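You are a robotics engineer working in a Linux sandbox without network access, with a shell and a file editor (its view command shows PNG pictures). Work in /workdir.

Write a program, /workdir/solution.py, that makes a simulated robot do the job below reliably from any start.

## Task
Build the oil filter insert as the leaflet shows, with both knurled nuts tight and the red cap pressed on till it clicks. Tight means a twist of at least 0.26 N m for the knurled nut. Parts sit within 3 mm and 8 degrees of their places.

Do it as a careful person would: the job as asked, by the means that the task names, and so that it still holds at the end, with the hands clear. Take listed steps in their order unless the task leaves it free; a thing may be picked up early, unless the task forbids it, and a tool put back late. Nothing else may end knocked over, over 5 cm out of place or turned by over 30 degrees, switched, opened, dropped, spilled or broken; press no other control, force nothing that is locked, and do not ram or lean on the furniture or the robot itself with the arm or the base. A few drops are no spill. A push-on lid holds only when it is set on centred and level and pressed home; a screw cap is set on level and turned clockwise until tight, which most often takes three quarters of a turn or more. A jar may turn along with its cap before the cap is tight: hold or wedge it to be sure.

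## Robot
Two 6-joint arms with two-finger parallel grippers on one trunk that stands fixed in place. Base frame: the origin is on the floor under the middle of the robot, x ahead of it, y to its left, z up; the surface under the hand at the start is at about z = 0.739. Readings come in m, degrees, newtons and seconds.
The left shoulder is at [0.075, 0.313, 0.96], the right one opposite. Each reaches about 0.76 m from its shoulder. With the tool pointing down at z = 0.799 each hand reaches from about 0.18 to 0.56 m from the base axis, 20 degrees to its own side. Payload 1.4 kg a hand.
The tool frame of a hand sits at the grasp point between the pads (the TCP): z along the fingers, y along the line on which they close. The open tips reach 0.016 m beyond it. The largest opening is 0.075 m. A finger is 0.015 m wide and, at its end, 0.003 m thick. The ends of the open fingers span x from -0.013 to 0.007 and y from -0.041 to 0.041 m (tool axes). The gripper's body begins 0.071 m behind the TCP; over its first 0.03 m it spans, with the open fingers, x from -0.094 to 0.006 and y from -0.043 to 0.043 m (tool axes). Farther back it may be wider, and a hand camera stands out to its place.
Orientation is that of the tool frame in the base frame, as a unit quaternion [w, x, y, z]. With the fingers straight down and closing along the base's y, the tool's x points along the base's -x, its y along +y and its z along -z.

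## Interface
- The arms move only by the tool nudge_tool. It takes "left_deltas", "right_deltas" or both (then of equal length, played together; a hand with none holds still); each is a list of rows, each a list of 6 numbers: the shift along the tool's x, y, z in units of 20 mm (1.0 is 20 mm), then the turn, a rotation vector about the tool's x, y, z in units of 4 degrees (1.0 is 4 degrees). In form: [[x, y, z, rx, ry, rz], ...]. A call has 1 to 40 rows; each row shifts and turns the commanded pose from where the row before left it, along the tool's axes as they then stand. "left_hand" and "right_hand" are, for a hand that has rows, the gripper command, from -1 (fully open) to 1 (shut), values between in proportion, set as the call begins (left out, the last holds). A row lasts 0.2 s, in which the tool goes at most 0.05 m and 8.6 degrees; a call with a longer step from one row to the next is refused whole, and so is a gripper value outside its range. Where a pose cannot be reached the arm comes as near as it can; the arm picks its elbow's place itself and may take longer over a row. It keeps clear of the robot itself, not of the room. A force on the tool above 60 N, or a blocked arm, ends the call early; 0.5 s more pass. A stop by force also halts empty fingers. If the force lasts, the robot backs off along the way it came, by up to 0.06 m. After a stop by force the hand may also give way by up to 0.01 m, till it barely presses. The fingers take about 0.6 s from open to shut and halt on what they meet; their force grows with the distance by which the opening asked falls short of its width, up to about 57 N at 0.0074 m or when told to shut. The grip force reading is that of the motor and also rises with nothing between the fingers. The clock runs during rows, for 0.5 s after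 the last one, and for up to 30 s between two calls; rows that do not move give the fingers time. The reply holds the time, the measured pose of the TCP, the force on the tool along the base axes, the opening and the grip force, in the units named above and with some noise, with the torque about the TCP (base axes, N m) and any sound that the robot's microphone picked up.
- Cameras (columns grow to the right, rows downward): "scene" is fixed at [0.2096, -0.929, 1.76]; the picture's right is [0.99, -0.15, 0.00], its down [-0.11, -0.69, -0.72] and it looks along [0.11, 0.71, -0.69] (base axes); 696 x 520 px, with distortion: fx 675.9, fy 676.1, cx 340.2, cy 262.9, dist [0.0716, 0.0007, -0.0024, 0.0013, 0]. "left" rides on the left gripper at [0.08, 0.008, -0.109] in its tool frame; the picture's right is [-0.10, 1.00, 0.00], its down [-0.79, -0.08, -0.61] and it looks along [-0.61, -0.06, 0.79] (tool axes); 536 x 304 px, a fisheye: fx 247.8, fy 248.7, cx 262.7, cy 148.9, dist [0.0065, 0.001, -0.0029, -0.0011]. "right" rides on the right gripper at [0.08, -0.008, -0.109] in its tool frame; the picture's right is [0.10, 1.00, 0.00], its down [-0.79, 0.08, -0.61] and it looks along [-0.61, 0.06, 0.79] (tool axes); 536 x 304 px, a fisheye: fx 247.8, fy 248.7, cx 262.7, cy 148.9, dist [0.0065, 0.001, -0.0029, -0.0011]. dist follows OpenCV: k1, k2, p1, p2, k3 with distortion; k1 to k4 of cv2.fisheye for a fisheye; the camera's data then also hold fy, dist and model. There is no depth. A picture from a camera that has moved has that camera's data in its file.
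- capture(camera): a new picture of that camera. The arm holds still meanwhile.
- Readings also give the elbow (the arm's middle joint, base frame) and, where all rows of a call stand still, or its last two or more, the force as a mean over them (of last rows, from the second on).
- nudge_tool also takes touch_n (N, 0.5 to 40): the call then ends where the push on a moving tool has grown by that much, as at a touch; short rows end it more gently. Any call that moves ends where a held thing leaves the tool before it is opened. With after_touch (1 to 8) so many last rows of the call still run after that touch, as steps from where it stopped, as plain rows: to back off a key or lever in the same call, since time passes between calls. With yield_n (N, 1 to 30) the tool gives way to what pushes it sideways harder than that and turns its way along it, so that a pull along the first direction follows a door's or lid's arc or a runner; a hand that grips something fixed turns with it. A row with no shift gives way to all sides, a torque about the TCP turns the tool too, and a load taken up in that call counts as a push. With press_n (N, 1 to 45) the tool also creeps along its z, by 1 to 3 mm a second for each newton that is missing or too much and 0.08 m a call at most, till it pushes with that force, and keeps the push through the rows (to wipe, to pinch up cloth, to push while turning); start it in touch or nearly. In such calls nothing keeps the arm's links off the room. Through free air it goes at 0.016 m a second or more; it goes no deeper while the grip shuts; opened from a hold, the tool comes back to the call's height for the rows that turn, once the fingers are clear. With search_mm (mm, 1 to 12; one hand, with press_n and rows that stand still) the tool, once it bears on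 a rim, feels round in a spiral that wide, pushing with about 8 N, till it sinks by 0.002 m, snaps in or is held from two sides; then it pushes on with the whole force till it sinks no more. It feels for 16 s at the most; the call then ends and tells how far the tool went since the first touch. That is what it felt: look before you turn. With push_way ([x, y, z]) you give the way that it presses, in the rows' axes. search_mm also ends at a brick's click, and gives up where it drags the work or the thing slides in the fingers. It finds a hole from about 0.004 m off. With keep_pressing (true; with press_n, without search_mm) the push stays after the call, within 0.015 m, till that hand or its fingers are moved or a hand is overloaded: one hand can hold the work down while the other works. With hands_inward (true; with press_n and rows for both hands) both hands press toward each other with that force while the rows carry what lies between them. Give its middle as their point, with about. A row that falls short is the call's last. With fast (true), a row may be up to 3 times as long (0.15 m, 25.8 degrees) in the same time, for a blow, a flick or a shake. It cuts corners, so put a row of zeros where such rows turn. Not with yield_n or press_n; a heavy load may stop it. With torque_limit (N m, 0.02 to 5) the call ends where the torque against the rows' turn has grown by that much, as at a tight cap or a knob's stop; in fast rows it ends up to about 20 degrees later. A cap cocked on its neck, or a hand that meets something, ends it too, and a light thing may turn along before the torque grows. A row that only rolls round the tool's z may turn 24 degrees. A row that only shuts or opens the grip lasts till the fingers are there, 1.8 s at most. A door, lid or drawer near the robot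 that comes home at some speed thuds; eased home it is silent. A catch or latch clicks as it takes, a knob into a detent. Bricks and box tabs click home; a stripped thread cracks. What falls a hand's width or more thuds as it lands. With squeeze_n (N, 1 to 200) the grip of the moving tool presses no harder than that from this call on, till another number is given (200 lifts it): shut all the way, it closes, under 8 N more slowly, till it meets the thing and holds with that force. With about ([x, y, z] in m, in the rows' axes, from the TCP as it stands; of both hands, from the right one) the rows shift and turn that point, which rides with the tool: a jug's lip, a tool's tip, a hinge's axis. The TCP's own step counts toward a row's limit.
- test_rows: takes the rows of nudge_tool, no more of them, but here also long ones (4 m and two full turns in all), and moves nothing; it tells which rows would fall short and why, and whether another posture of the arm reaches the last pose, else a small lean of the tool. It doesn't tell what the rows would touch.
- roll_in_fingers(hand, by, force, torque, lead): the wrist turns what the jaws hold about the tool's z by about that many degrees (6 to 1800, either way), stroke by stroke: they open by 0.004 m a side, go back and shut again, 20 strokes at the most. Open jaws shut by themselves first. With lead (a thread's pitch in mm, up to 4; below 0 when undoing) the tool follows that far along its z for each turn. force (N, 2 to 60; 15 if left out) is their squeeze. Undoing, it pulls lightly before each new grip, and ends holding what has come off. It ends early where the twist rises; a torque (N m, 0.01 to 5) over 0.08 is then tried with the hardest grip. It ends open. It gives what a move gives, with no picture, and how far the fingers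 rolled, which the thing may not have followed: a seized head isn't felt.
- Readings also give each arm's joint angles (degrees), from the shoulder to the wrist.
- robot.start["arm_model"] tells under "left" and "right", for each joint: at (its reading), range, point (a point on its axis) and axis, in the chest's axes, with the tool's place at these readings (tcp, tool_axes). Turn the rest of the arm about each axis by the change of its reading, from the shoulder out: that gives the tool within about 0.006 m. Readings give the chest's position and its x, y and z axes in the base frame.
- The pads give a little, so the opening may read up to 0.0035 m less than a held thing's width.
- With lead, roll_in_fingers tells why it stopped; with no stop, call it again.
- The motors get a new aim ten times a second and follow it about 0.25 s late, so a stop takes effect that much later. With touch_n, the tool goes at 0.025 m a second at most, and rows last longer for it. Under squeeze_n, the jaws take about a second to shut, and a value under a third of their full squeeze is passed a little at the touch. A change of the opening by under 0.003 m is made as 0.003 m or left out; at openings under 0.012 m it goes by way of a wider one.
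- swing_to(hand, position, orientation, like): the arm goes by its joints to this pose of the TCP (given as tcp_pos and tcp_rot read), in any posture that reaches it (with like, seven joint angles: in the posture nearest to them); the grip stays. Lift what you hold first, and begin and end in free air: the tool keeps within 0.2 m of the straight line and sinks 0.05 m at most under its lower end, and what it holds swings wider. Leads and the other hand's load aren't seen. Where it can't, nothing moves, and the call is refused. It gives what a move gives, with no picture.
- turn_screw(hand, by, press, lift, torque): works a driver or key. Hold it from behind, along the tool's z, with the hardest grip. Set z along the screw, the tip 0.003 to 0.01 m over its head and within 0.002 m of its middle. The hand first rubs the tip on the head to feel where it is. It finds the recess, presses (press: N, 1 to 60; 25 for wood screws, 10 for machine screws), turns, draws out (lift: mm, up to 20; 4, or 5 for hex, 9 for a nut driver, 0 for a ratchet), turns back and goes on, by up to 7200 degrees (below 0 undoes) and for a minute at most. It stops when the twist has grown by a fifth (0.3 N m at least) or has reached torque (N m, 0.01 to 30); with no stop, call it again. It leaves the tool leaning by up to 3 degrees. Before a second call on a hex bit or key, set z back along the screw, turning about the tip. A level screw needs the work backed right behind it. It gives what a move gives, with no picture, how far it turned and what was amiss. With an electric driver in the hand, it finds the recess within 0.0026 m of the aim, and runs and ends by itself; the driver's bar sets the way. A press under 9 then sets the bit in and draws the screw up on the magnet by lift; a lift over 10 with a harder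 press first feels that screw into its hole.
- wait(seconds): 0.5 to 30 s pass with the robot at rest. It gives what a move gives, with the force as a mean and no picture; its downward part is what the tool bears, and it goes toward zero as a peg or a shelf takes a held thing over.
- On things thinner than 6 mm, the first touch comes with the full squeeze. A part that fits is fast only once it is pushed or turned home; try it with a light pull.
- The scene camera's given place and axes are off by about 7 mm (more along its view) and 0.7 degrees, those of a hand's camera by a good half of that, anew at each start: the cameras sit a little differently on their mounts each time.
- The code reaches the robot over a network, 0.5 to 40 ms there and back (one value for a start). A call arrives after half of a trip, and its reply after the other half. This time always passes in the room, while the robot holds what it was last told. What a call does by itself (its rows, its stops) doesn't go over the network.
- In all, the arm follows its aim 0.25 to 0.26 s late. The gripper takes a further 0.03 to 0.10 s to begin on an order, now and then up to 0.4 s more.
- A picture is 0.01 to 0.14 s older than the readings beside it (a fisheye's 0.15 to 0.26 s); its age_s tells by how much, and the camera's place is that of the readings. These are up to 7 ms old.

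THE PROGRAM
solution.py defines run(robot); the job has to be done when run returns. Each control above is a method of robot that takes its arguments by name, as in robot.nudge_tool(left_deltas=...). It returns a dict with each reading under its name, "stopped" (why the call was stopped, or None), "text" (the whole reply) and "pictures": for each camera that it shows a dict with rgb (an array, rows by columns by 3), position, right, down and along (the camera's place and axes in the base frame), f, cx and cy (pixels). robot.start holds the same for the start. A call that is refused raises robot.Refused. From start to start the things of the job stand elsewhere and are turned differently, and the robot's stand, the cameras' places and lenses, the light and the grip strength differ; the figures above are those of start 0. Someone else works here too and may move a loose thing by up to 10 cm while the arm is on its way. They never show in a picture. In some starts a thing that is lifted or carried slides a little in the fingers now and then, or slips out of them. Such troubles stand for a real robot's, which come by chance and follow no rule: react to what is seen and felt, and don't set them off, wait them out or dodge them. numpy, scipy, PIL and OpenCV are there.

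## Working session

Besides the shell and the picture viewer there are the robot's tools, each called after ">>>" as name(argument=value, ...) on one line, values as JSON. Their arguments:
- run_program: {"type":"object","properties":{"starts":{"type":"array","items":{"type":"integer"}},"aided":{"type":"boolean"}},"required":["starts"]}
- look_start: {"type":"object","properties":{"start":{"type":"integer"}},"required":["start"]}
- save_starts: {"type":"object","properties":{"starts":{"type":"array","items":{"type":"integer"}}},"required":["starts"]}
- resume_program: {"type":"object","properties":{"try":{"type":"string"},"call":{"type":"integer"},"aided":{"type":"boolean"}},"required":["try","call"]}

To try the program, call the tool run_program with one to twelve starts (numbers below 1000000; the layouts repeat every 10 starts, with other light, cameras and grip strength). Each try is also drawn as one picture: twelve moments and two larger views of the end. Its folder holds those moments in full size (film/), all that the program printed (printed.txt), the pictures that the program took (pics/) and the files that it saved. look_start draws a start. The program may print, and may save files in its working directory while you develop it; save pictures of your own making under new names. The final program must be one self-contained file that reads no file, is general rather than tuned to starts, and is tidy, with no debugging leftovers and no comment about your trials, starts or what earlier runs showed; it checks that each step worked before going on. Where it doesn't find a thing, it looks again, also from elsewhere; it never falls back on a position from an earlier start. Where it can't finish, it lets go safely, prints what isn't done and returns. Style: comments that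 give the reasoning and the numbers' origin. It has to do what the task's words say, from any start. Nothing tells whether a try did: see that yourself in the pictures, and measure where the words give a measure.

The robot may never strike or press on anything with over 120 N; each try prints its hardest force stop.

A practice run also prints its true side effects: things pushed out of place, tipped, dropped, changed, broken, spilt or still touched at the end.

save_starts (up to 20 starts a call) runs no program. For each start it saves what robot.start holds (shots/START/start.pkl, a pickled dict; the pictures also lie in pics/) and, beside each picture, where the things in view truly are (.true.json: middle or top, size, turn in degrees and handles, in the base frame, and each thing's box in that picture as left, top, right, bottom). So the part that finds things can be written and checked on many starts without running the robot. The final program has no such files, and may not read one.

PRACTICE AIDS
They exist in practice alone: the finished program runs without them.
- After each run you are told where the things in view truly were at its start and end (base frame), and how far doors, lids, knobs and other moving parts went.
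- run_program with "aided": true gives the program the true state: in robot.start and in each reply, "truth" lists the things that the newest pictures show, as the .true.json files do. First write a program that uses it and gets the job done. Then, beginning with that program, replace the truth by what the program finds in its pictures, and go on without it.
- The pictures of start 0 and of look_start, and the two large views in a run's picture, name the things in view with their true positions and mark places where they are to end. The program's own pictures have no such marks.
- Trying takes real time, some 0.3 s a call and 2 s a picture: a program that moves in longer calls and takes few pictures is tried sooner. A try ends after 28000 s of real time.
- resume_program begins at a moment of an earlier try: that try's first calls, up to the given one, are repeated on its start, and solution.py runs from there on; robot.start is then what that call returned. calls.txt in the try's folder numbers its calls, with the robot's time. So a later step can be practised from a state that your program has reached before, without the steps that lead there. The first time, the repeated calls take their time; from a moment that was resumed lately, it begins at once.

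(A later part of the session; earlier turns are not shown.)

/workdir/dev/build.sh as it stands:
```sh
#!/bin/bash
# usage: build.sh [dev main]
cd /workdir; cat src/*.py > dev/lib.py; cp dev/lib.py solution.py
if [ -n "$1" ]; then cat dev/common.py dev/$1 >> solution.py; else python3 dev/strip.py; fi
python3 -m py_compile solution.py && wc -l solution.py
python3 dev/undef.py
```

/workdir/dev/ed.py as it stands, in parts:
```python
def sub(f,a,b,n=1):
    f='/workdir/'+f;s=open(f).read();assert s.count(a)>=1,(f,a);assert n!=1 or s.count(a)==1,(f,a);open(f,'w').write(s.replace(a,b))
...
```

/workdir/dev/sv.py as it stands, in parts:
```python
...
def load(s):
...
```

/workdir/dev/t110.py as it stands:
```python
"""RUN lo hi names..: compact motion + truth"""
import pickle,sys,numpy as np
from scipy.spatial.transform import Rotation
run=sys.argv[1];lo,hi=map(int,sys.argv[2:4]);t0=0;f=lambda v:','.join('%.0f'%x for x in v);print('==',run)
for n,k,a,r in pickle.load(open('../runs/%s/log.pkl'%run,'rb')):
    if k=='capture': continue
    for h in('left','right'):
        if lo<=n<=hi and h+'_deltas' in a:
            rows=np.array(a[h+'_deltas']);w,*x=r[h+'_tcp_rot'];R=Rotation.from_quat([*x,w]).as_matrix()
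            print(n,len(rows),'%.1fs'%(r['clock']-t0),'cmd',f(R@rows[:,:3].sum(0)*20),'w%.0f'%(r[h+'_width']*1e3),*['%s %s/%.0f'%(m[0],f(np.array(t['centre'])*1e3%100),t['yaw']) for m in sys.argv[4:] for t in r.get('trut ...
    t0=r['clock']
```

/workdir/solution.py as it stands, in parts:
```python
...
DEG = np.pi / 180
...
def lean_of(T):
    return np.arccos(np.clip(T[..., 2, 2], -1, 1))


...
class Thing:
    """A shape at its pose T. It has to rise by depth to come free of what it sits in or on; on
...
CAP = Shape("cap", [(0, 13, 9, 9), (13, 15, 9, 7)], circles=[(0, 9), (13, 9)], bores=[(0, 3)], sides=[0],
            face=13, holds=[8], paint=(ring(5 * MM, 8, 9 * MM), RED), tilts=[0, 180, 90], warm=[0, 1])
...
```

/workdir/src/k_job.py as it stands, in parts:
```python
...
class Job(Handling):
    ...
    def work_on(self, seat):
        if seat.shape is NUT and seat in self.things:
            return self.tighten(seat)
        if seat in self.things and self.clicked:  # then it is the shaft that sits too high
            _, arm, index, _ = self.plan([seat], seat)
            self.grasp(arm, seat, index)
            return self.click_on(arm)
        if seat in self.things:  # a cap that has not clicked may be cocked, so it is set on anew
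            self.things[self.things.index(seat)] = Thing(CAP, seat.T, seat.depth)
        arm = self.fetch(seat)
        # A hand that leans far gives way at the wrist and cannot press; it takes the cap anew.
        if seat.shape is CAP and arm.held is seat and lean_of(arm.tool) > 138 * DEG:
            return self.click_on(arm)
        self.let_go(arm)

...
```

View /workdir/runs/088_start91/film.png

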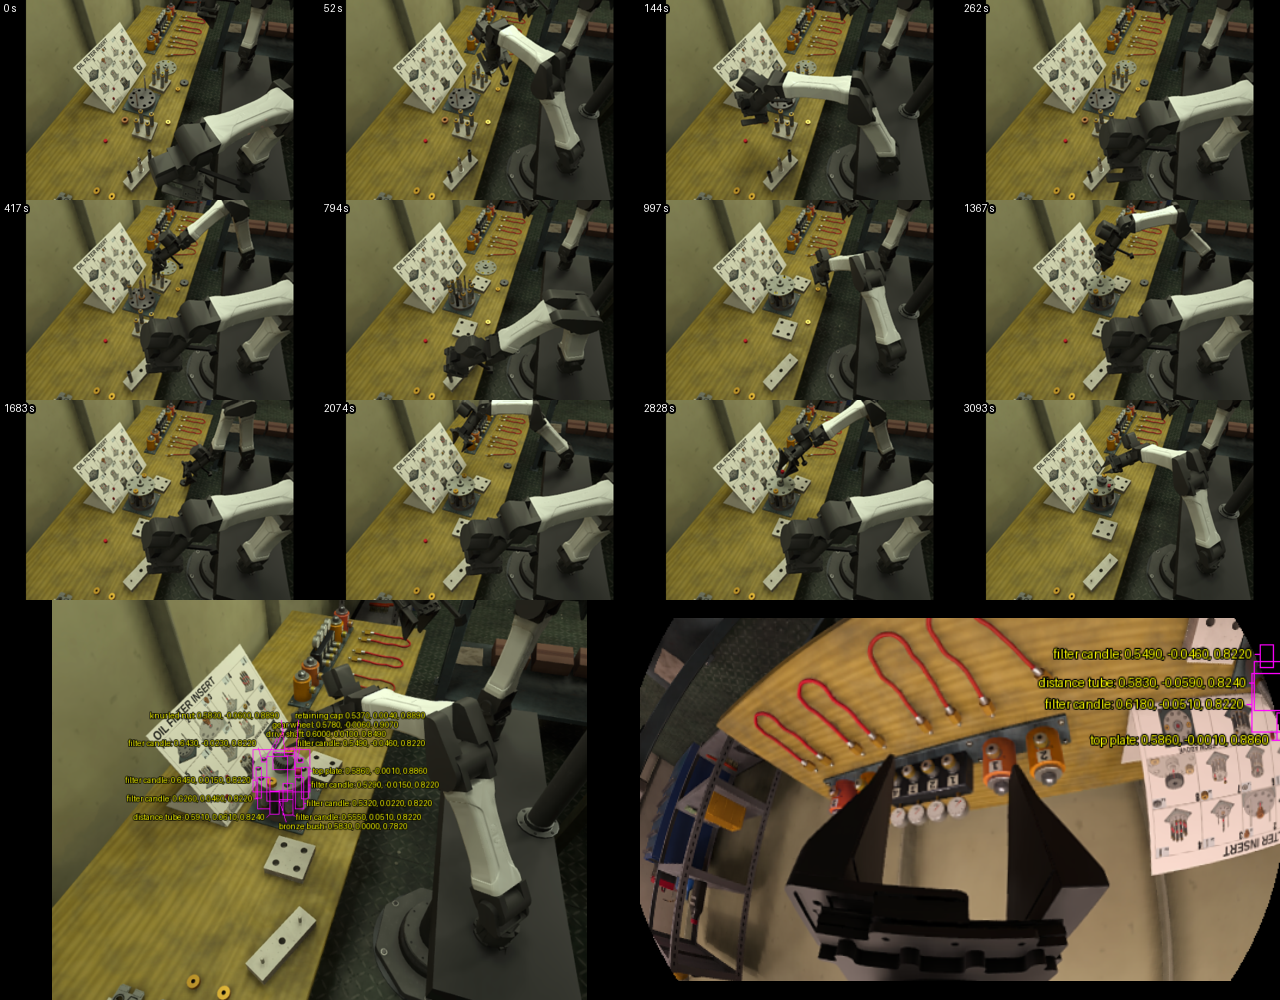

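```bash
cd /workdir/dev; python3 t110.py 088_start91 1076 1110 cap wheel shaft | cut -c1-150; python3 t110.py 088_start91 1305 1312 cap wheel shaft bush| cut -c1-170; python3 - <<'E'
import pickle
L=pickle.load(open('../runs/088_start91/log.pkl','rb'))
for n,k,a,r in L:
    if (1078<=n<=1100 or 1308<=n<=1311) and k=='nudge_tool': print(n,r['right_joint angles'],r['right_tcp_pos'],r['right_ft_force'])
E
```

```text
== 088_start91
1077 8 2.2s cmd -2,2,-35 w24 c 86,0,20/137 w 87,0,4/-1 s 87,0,40/-8  
1078 4 1.3s cmd 2,-0,1 w24 c 86,0,20/137 w 87,0,4/-1 s 87,0,40/-8  
1079 4 1.3s cmd -0,1,-12 w24 c 86,0,20/137 w 87,0,4/-1 s 87,0,40/-8  
1080 6 2.0s cmd 0,0,0 w17 c 85,99,23/134 w 85,99,8/-5 s 87,0,45/-10  snap
1081 4 1.3s cmd 0,0,0 w17 c 85,99,23/134 w 85,99,8/-5 s 87,0,45/-10  
1082 8 2.1s cmd 1,-1,24 w17 c 86,0,25/134 w 85,0,10/-5 s 86,0,46/-10  
1085 7 2.0s cmd 1,-1,12 w17 c 86,0,27/134 w 85,0,12/-5 s 86,0,49/-10  
1088 6 1.8s cmd 1,-0,12 w17 c 86,0,27/134 w 85,0,12/-5 s 86,0,49/-10  
1091 6 1.8s cmd 1,-0,12 w17 c 86,0,27/134 w 85,0,12/-5 s 86,0,49/-10  
1094 7 2.0s cmd -3,-1,-18 w17 c 85,0,27/134 w 85,0,12/-5 s 86,0,49/-10  
1097 5 1.6s cmd -2,1,16 w17 c 85,99,27/134 w 85,0,12/-5 s 86,0,49/-10  
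1098 4 1.3s cmd 1,-3,5 w17 c 85,99,27/134 w 85,0,12/-5 s 87,0,49/-10  
1099 4 1.4s cmd 0,-0,2 w17 c 85,99,27/134 w 85,0,12/-5 s 87,0,49/-10  
1100 4 1.3s cmd 0,-0,0 w17 c 85,99,27/134 w 85,0,12/-5 s 87,0,49/-10  
1101 5 1.5s cmd -1,2,-12 w17 c 85,99,27/134 w 85,0,12/-5 s 87,0,49/-10  
1102 4 1.4s cmd -1,2,8 w17 c 85,99,27/134 w 85,0,12/-5 s 87,0,49/-10  
1103 5 1.5s cmd -10,-6,-24 w17 c 85,99,27/134 w 85,0,12/-5 s 87,0,49/-10  
1104 4 1.3s cmd 1,-0,14 w17 c 85,99,27/134 w 85,0,12/-5 s 87,0,49/-10  
1107 4 1.4s cmd -0,-1,11 w17 c 85,0,27/134 w 85,0,12/-5 s 86,0,49/-10  
1110 4 1.4s cmd -0,-1,11 w17 c 85,0,27/134 w 85,0,12/-5 s 86,0,49/-10  
== 088_start91
1306 8 2.2s cmd -2,3,-32 w24 c 87,1,20/50 w 87,1,4/-6 s 87,1,41/-8 b 87,1,72/132  
1307 4 1.3s cmd 0,1,-4 w24 c 87,1,20/50 w 87,1,4/-6 s 87,1,41/-8 b 87,1,72/132  
1308 4 1.4s cmd 0,0,-12 w24 c 87,1,20/50 w 87,1,4/-6 s 87,1,41/-8 b 87,1,72/132  
1309 6 1.9s cmd 0,0,0 w17 c 87,1,20/48 w 87,1,4/-6 s 87,1,41/-8 b 87,1,72/132  
1310 4 1.3s cmd 0,0,0 w17 c 87,1,20/48 w 87,1,4/-6 s 87,1,41/-8 b 87,1,72/132  
1311 9 2.6s cmd 0,-1,22 w0 c 73,89,24/-16 w 78,93,9/-134 s 98,8,50/-134 b 83,0,82/66 stopped in row 9 ( 
1312 4 1.5s cmd 0,0,0 w10 c 73,89,23/-16 w 78,93,8/-134 s 98,8,50/-133 b 83,0,82/66  
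1078 [30.7, 45.7, 0.0, 59.2, 29.6, 92.3, -3.0] [0.5822, -0.001, 0.94] [0.1, -0.4, -0.6]
1079 [30.7, 45.9, 0.0, 59.6, 28.8, 92.3, -3.0] [0.5827, 0.0003, 0.9366] [-1.0, 0.0, 0.1]
1080 [30.7, 45.8, 0.0, 59.9, 28.6, 92.4, -3.0] [0.5824, -0.0002, 0.9361] [0.7, 0.3, -0.6]
1081 [30.7, 45.8, 0.0, 59.9, 28.6, 92.4, -3.0] [0.5824, -0.0002, 0.9361] [2.3, 0.3, -0.2]
1082 [30.7, 47.0, 0.0, 56.6, 31.7, 92.4, -3.0] [0.5832, -0.0003, 0.9389] [0.2, 0.1, -4.9]
1085 [30.6, 48.7, 0.0, 52.2, 35.9, 92.3, -3.1] [0.5835, -0.0011, 0.9419] [-2.3, -1.2, -9.5]
1088 [30.6, 50.3, 0.0, 48.6, 39.0, 92.3, -3.1] [0.5835, -0.0011, 0.9424] [-1.2, -0.7, -11.0]
1091 [30.5, 52.1, 0.0, 44.5, 42.4, 92.3, -3.1] [0.5841, -0.0019, 0.9433] [-0.3, 0.8, -11.8]
1094 [30.6, 50.5, 0.0, 48.2, 39.5, 92.3, -3.1] [0.5832, -0.0016, 0.9423] [5.6, 3.3, -6.3]
1097 [30.9, 49.2, 0.0, 50.8, 37.3, 92.8, -3.2] [0.582, 0.0002, 0.943] [8.9, 4.0, -9.4]
1098 [30.7, 48.2, 0.0, 52.8, 35.6, 92.7, -3.2] [0.5827, -0.0019, 0.9433] [9.4, 6.2, -9.3]
1099 [30.6, 48.2, 0.0, 52.8, 35.7, 92.7, -3.2] [0.5828, -0.0022, 0.9434] [6.4, 3.8, -12.8]
1100 [30.6, 48.2, 0.0, 52.8, 35.7, 92.6, -3.2] [0.583, -0.0027, 0.9434] [7.2, 4.4, -11.2]
1308 [27.3, 48.3, 0.0, 55.5, 32.4, 75.9, -19.9] [0.5858, 0.0006, 0.9347] [-3.8, -2.3, -0.3]
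1309 [27.3, 48.5, 0.0, 55.1, 32.5, 75.8, -19.9] [0.5863, 0.0008, 0.9344] [-3.2, -1.7, -0.3]
1310 [27.3, 48.7, 0.0, 54.7, 32.9, 75.8, -19.9] [0.5863, 0.0008, 0.9344] [-4.0, -1.4, -0.6]
1311 [27.3, 50.5, 0.0, 49.4, 36.3, 76.4, -20.0] [0.5915, 0.0027, 0.943] [0.0, -0.2, -0.6]
```

```bash
cd /workdir; cat src/e_model.py; grep -n "def chain" -B22 -A50 src/a_basics.py
```

```text
# ---------------------------------------------------------------- calibration

class ArmModel:
    """Where an arm's tool and camera truly are in the world, given its joint readings.

    Unknown are the arm's stand (6), the zero of each joint (6), the camera's place on the tool (6)
    and the sag of the pitch joints (3). They are fitted to sightings of the base and the fingers.
    """
    SPREAD = np.r_[[60 * MM] * 2, 12 * MM, [0.5 * DEG] * 2, 6 * DEG, [1 * DEG] * 3, [3 * DEG] * 3,
                   [5 * MM] * 3, [0.6 * DEG] * 3, [1.5 * DEG] * 3]
    PLAY = 0.07 * DEG  # what stays unexplained at each joint, from one posture to the next

    def __init__(self, stand, mount):
        self.given_stand, self.given_mount = stand, mount
        self.x, self.sightings, self.fingers = np.zeros(21), [], []
        self.trim, self.trim_at = np.zeros(6), np.zeros(6)
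        self.solve()

    def bend(self, q):
        """True joint angles less their readings. The trim only holds near where it was seen."""
        bend = self.x[6:12] + self.trim * np.exp(-((q - self.trim_at) ** 2).sum(-1, keepdims=True)
                                                 / (12 * DEG) ** 2)
        bend[..., 1:4] += self.x[18:] * sag_levers(q)
        return bend

    def links(self, q):
        T, points, axes = chain(q + self.bend(q))
        return self.stand @ T, apply(self.stand, points), axes @ self.stand[:3, :3].T

    def tool(self, q):
        return self.links(q)[0]

    def camera(self, q):
        return self.tool(q) @ self.mount

    def joints(self, T):
        """The readings at which the tool is at T, and the least room that a joint then has."""
        true = joints_for(inv(self.stand) @ T)
        q = true - self.bend(true - self.x[6:12])
        # The elbow is straight at 14 degrees. Toward there the readings stray from this model by up
        # to 1 cm, beginning ten degrees sooner for each degree by which the wrist's pitch reads off.
        stretched = max(22 * DEG, 19 * DEG + 10 * self.x[9], 10 * DEG - 10 * self.x[9])
        elbow = np.minimum(q, true)[..., 2] - min(stretched, 70 * DEG)
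        return q, np.minimum(np.minimum(q - JOINT_LOW, JOINT_HIGH - q).min(-1), elbow / 3)

    def rates(self, q):
        """How the base would seem to move with each unknown (6 x 21), and the covariance of
        that motion which comes from the joints' play."""
        T, points, axes = self.links(q)
        joints = motion_per_joint(points, axes, 0)
        frames = ((np.eye(3), self.stand[:3, 3]), (T[:3, :3], point(T, self.mount[:3, 3])))
        stand, mount = (np.c_[np.vstack([R, 0 * R]), motion_per_joint(at, R.T, 0)] for R, at in frames)
        J = np.c_[stand, joints, mount, joints[:, 1:4] * sag_levers(q)]
        return J, joints @ joints.T * self.PLAY ** 2

    def base_belief(self, q):
        J, play = self.rates(q)
        return np.linalg.inv(J @ self.covariance @ J.T + 2 * play + np.eye(6) * 1e-8)

    def news(self, q):
        """How much a sighting of the base from q would tell."""
        J, play = self.rates(q)
        play += np.eye(6) * 1e-7
        return np.linalg.slogdet(J @ self.covariance @ J.T + play)[1] - np.linalg.slogdet(play)[1]

    def add_base(self, q, camera, fit):
        self.sightings.append((q, inv(camera) @ fit.T, fit.H, fit.g))
        self.solve()

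    def add_fingers(self, camera, fit):
        self.fingers.append((inv(camera) @ fit.T, fit.H, fit.g))
        self.solve()

    def solve(self):
        self.trim = np.zeros(6)
        for _ in range(3):
            self.stand = moved(self.given_stand, self.x[:6])
            self.mount = moved(self.given_mount, self.x[12:18])
            A = np.diag(self.SPREAD ** -2)
            b = A @ self.x
            for seen, H, g in self.fingers:
                J = np.c_[np.zeros((6, 12)), np.eye(6), np.zeros((6, 3))]
                J[:3, 15:18] = np.cross(np.eye(3), -self.mount[:3, 3]).T
                soft = np.linalg.inv(np.eye(6) + H @ FINGER_DOUBT)
                A += J.T @ soft @ H @ J
                b += J.T @ soft @ (H @ offset(self.mount @ seen, np.eye(4)) + g)
            for q, seen, H, g in self.sightings:
                J, play = self.rates(q)
                soft = np.linalg.inv(np.eye(6) + H @ play)
                pull = soft @ (H @ offset(self.camera(q) @ seen, np.eye(4)) + g)
                A += J.T @ soft @ H @ J
                b += J.T @ pull
            self.covariance = np.linalg.inv(A)
            self.x = self.x - self.covariance @ b
        if self.sightings:
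            self.trim, self.trim_at = -self.PLAY ** 2 * J[:, 6:12].T @ pull, q


FINGER_DOUBT = np.diag(np.r_[0.3 * MM, 0.2 * MM, 0.7 * MM, [0.25 * DEG] * 3] ** 2)


def coarse_base(view, reach):
    """The base's rough pose, at most reach from the world's origin, by its nine dark holes."""
    holes = np.c_[np.vstack([SOCKETS, [0, 0]]), np.full(9, DISC_TOP)]
    radii = np.array([0, 1, 1, 1, 1]) * np.r_[[12.5] * 8, 20][:, None] * MM
    spots = holes[:, None] + radii[..., None] * ring(1.0, 4)[[0, 0, 1, 2, 3]]
    side = np.arange(-reach, reach + MM, 3 * MM)
    shifts = grid(side, side, [0.0])
    grey = cv2.GaussianBlur(view.light.mean(2), (0, 0), 1.2) + DARKNESS
    best = (-np.inf, None)
    for yaw, nearer in itertools.product(np.arange(-15, 16, 5) * DEG, (-0.08, 0, 0.08)):
        T = upright(nearer * view.eye, yaw)
        light = sample(grey, view.pixels(apply(T, spots) + shifts[:, None, None]))
        score = np.clip(1 - light[..., 0] / np.sort(light[..., 1:])[..., 1], -0.5, 1).mean(1)
        if score.max() > best[0]:
            best = (score.max(), shifted(T, shifts[score.argmax()]))
    return best[1]
113-    return np.c_[radius * np.cos(a), radius * np.sin(a), np.full(count, z)]
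114-
115-
116-def grid(*axes):
117-    return np.stack(np.meshgrid(*axes, indexing="ij"), -1).reshape(-1, len(axes))
118-
119-
120-def attitude(heading, lean):
121-    """Tool axes with a level closing line and the fingers leaning from down toward heading."""
122-    return turn(2, heading) @ turn(1, np.pi - np.asarray(lean))
123-
124-
125-# ---------------------------------------------------------------- arm kinematics
126-# Link lengths and joint ranges are those of robot.start["arm_model"], with the right arm's
127-# signs. Poses here are relative to the point where the first axis meets the shoulder's level.
128-
129-SHOULDER, UPPER_ARM, WRIST = 0.02, 0.264, 0.074
130-FOREARM, TOOL = np.array([-0.06, 0, 0.245]), np.array([0.044, 0, 0.1663])
131-JOINT_LOW = np.array([-148, -88, 2, -88, 2, -118]) * DEG
132-JOINT_HIGH = np.array([148, 118, 175, 88, 178, 118]) * DEG
133-
134-
135:def chain(q):
136-    """The tool's pose, and a point on each joint's axis and its direction."""
137-    R1 = turn(2, q[..., 0])
138-    R2 = R1 @ turn(1, q[..., 1])
139-    R3 = R2 @ turn(1, q[..., 2])
140-    R4 = R3 @ turn(1, q[..., 3])
141-    R = R4 @ turn(0, q[..., 4] - np.pi / 2) @ turn(2, q[..., 5])
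142-    shoulder = R1[..., 0] * SHOULDER
143-    elbow = shoulder + R2[..., 2] * UPPER_ARM
144-    wrist = elbow + R3 @ FOREARM
145-    hub = wrist + R4[..., 2] * WRIST
146-    points = np.stack([0 * hub, shoulder, elbow, wrist, hub, hub], -2)
147-    axes = np.stack([R1[..., 2], R1[..., 1], R1[..., 1], R1[..., 1], R4[..., 0], R[..., 2]], -2)
148-    return pose(hub + R @ TOOL, R), points, axes
149-
150-
151-def joints_for(T):
152-    """Joint angles with the elbow up; a pose out of reach gives a straight elbow."""
153-    hub = T[..., :3, 3] - T[..., :3, :3] @ TOOL
154-    q1 = np.arctan2(hub[..., 1], hub[..., 0])
155-    M = turn(2, -q1) @ T[..., :3, :3]
156-    pitch = np.arctan2(M[..., 0, 2], M[..., 2, 2]) % (2 * np.pi)
157-    q5 = np.arccos(np.clip(M[..., 1, 2], -1, 1))
158-    N = turn(0, np.pi / 2 - q5) @ turn(1, -pitch) @ M
159-    x = np.hypot(hub[..., 0], hub[..., 1]) - SHOULDER - WRIST * np.sin(pitch)
160-    z = hub[..., 2] - WRIST * np.cos(pitch)
161-    a, b = UPPER_ARM, norm(FOREARM)
162-    bend = np.arccos(np.clip((x * x + z * z - a * a - b * b) / (2 * a * b), -1, 1))
163-    q2 = np.arctan2(x, z) - np.arctan2(b * np.sin(bend), a + b * np.cos(bend))
164-    q3 = bend + np.arctan2(-FOREARM[0], FOREARM[2])
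165-    return np.stack([q1, q2, q3, pitch - q2 - q3, q5, np.arctan2(N[..., 1, 0], N[..., 0, 0])], -1)
166-
167-
168-def motion_per_joint(points, axes, at):
169-    """6 x 6: shift of the point at, and turn, for a unit turn of each joint."""
170-    return np.c_[np.cross(axes, at - points), axes].T
171-
172-
173-def sag_levers(q):
174-    """For the three pitch joints: how far out from each the weight behind it hangs."""
175-    T, points, axes = chain(q)
176-    weight = points[..., 4, :] + 0.06 * T[..., :3, 2]
177-    levers = np.cross(axes[..., 1:4, :], weight[..., None, :] - points[..., 1:4, :])
178-    return -levers[..., 2]
179-
```

```bash
cd /workdir/dev; cat > e1.py <<'E'
from ed import *
sub('src/k_job.py','''        if seat in self.things and self.clicked:  # then it is the shaft that sits too high
''','''        if seat in self.things:
''')
sub('src/k_job.py','''        if seat in self.things:  # a cap that has not clicked may be cocked, so it is set on anew
            self.things[self.things.index(seat)] = Thing(CAP, seat.T, seat.depth)
''','')
sub('src/k_job.py','''        # A hand that leans far gives way at the wrist and cannot press; it takes the cap anew.
        if seat.shape is CAP and arm.held is seat and lean_of(arm.tool) > 138 * DEG:''','''        # A hand that leans by over 50 degrees gives way at the wrist and cannot press; it takes the cap anew.
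        if seat.shape is CAP and arm.held is seat and lean_of(arm.tool) > 127 * DEG:''')
E
python3 e1.py; ./build.sh; cp ../solution.py ../tmp/final_089.py; sed -n '/^class Job/,/def strokes/p;/def click_on/,$p' ../solution.py; head -30 ../solution.py
```

```text
long lines []
2182 solution.py
ATTR? fit any 1728
class Job(Handling):
    ATTEMPTS = 8  # at one seat, before giving up
    # A free nut reads 0.05 N m, and readings scatter by 0.1: FIRM is safely past the 0.26 asked
    # for. Pads that creep before that have to show ENOUGH, which is less than they gave in motion.
    FIRM, ENOUGH = 0.44, 0.29

    def __init__(self, robot):
        super().__init__(robot)
        self.tight = []  # the nuts that are

    @property
    def clicked(self):
        """The cap snaps as it goes on, and pops if it comes off again."""
        return [sound for sound in self.sounds if sound in ("snap", "pop")][-1:] == ["snap"]

    def is_fast(self, seat):
        if seat.shape is CAP:
            return self.clicked and seat.place[2] < CAP_LEVEL + 4 * MM
        return seat.shape is not NUT or seat in self.tight

    def to_do(self):
        return [seat for seat in self.seats if seat not in self.things or not self.is_fast(seat)]

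    def build(self):
        self.get_ready()
        self.look_around()
        attempts, in_doubt = collections.Counter(), False
        while self.to_do() or in_doubt:
            seat = (self.to_do() or self.seats[-1:])[0]
            # The plate covers all that went before, so that is looked over first.
            in_doubt |= seat.shape is PLATE and not attempts[seat]
            attempts[seat] += 1
            if attempts[seat] > 2 * self.ATTEMPTS:
                raise Trouble(f"too many attempts at the {seat.shape.name}")
            try:
                if in_doubt:
                    self.free_hands()
                    self.look_around(seat.shape)
                    in_doubt = False
                else:
                    self.work_on(seat)
            except Trouble as trouble:
                print(f"Looking again, since {trouble}.")
                in_doubt = True

    def work_on(self, seat):
        if seat.shape is NUT and seat in self.things:
            return self.tighten(seat)
        if seat in self.things:
            _, arm, index, _ = self.plan([seat], seat)
            self.grasp(arm, seat, index)
            return self.click_on(arm)
        arm = self.fetch(seat)
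        # A hand that leans by over 50 degrees gives way at the wrist and cannot press; it takes the cap anew.
        if seat.shape is CAP and arm.held is seat and lean_of(arm.tool) > 127 * DEG:
            return self.click_on(arm)
        self.let_go(arm)

    def fetch(self, seat):
        """Sets a part in the seat, or down on its way there; returns the arm, which still holds it."""
        loose = [thing for thing in self.things if thing.shape is seat.shape and thing not in self.seats]
        if not loose:
            raise Trouble(f"no loose {seat.shape.name} is to be seen")
        in_the_way = [thing for thing in loose if norm(thing.middle[:2]) < BASE.radius]
        thing, arm, index, place = self.plan(in_the_way or loose, seat)
        self.tight = [other for other in self.tight if other is not seat]
        self.grasp(arm, thing, index)
        self.lift(arm, thing, 4 * MM)
        self.sounds.clear()
        self.put(arm, place)
        return arm

    def strokes(self, nut):
    def click_on(self, arm):
        """Presses the held cap on, harder each time till it clicks, and lets it go. The fingers keep
        it level. The same push frees a shaft that sticks in the plate."""
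        cap = arm.held
        for force in (22, 36, 48, 48):  # a push fit takes up to 38 N, and the links' give costs a tenth
            arm.push(force)
            self.raise_top(arm.carried[2, 3] - cap.place[2])
            if self.is_fast(cap):
                self.raise_top(CAP_LEVEL - cap.place[2])
                return self.let_go(arm)
            arm.glide(shifted(cap.T, -MM * EZ) @ inv(arm.grip))
        raise Trouble("the cap did not click")


def run(robot):
    job = Job(robot)
    try:
        job.build()
    except Trouble as trouble:
        print(f"Giving up: {trouble}.")
    try:
        job.free_hands()
        for arm in job.arms:
            job.stand_aside(arm)
    except Trouble as trouble:
        print(f"The hands are not clear: {trouble}.")
    left = [seat.shape.name + (" (set on, but not fast)" if seat in job.things else "") for seat in job.to_do()]
    print("Not done: " + ", ".join(left) + "." if left else "The oil filter insert is built.")
"""Builds the oil filter insert: bush, shaft, 8 candles, 2 tubes, top plate, 2 nuts, gear, cap.

The arms' readings are several degrees off, so each arm first calibrates itself on the drilled
base, which is bolted to the bench. All later work is done in the base's frame, here "the world":
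origin on the bench under the middle of the base, y along the line of the two tie rods, z up.
Parts are found and measured by laying their known outlines on the edges in the pictures.
The base is too far off for a hand that points straight down, so every grasp leans; a small
planner chooses the hand, its lean and its heading for reach and clearance.
Lengths are in metres and angles in radians, unless a name or a comment says otherwise.
"""
import collections
import contextlib
import functools
import itertools

import cv2
import numpy as np
from scipy.ndimage import gaussian_filter1d, maximum_filter
from scipy.spatial import ConvexHull
from scipy.spatial.distance import cdist
from scipy.spatial.transform import Rotation

MM = 1e-3
DEG = np.pi / 180
EX, EY, EZ = np.eye(3)
norm = np.linalg.norm


class Trouble(Exception):
    """A step did not work out."""
```

```bash
cd /workdir/dev; cat > e1.py <<'E'
from ed import *
sub('src/k_job.py','''        self.sounds.clear()
''','''        if seat.shape is CAP:
            self.sounds.clear()  # an earlier click no longer counts
''')
sub('src/k_job.py','''        self.tight = []  # the nuts that are
''','''        self.tight = []  # the seats of the nuts that have been tightened
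''')
E
python3 e1.py; ./build.sh; cp ../solution.py ../tmp/final_089.py; grep -n "note(\|say(\|PRESS\|/workdir\|pickle\|open(" ../solution.py; df -h /workdir | tail -1
```

```text
long lines []
2183 solution.py
ATTR? fit any 1728
/dev/vda        252G   24G   58G  29% /
```

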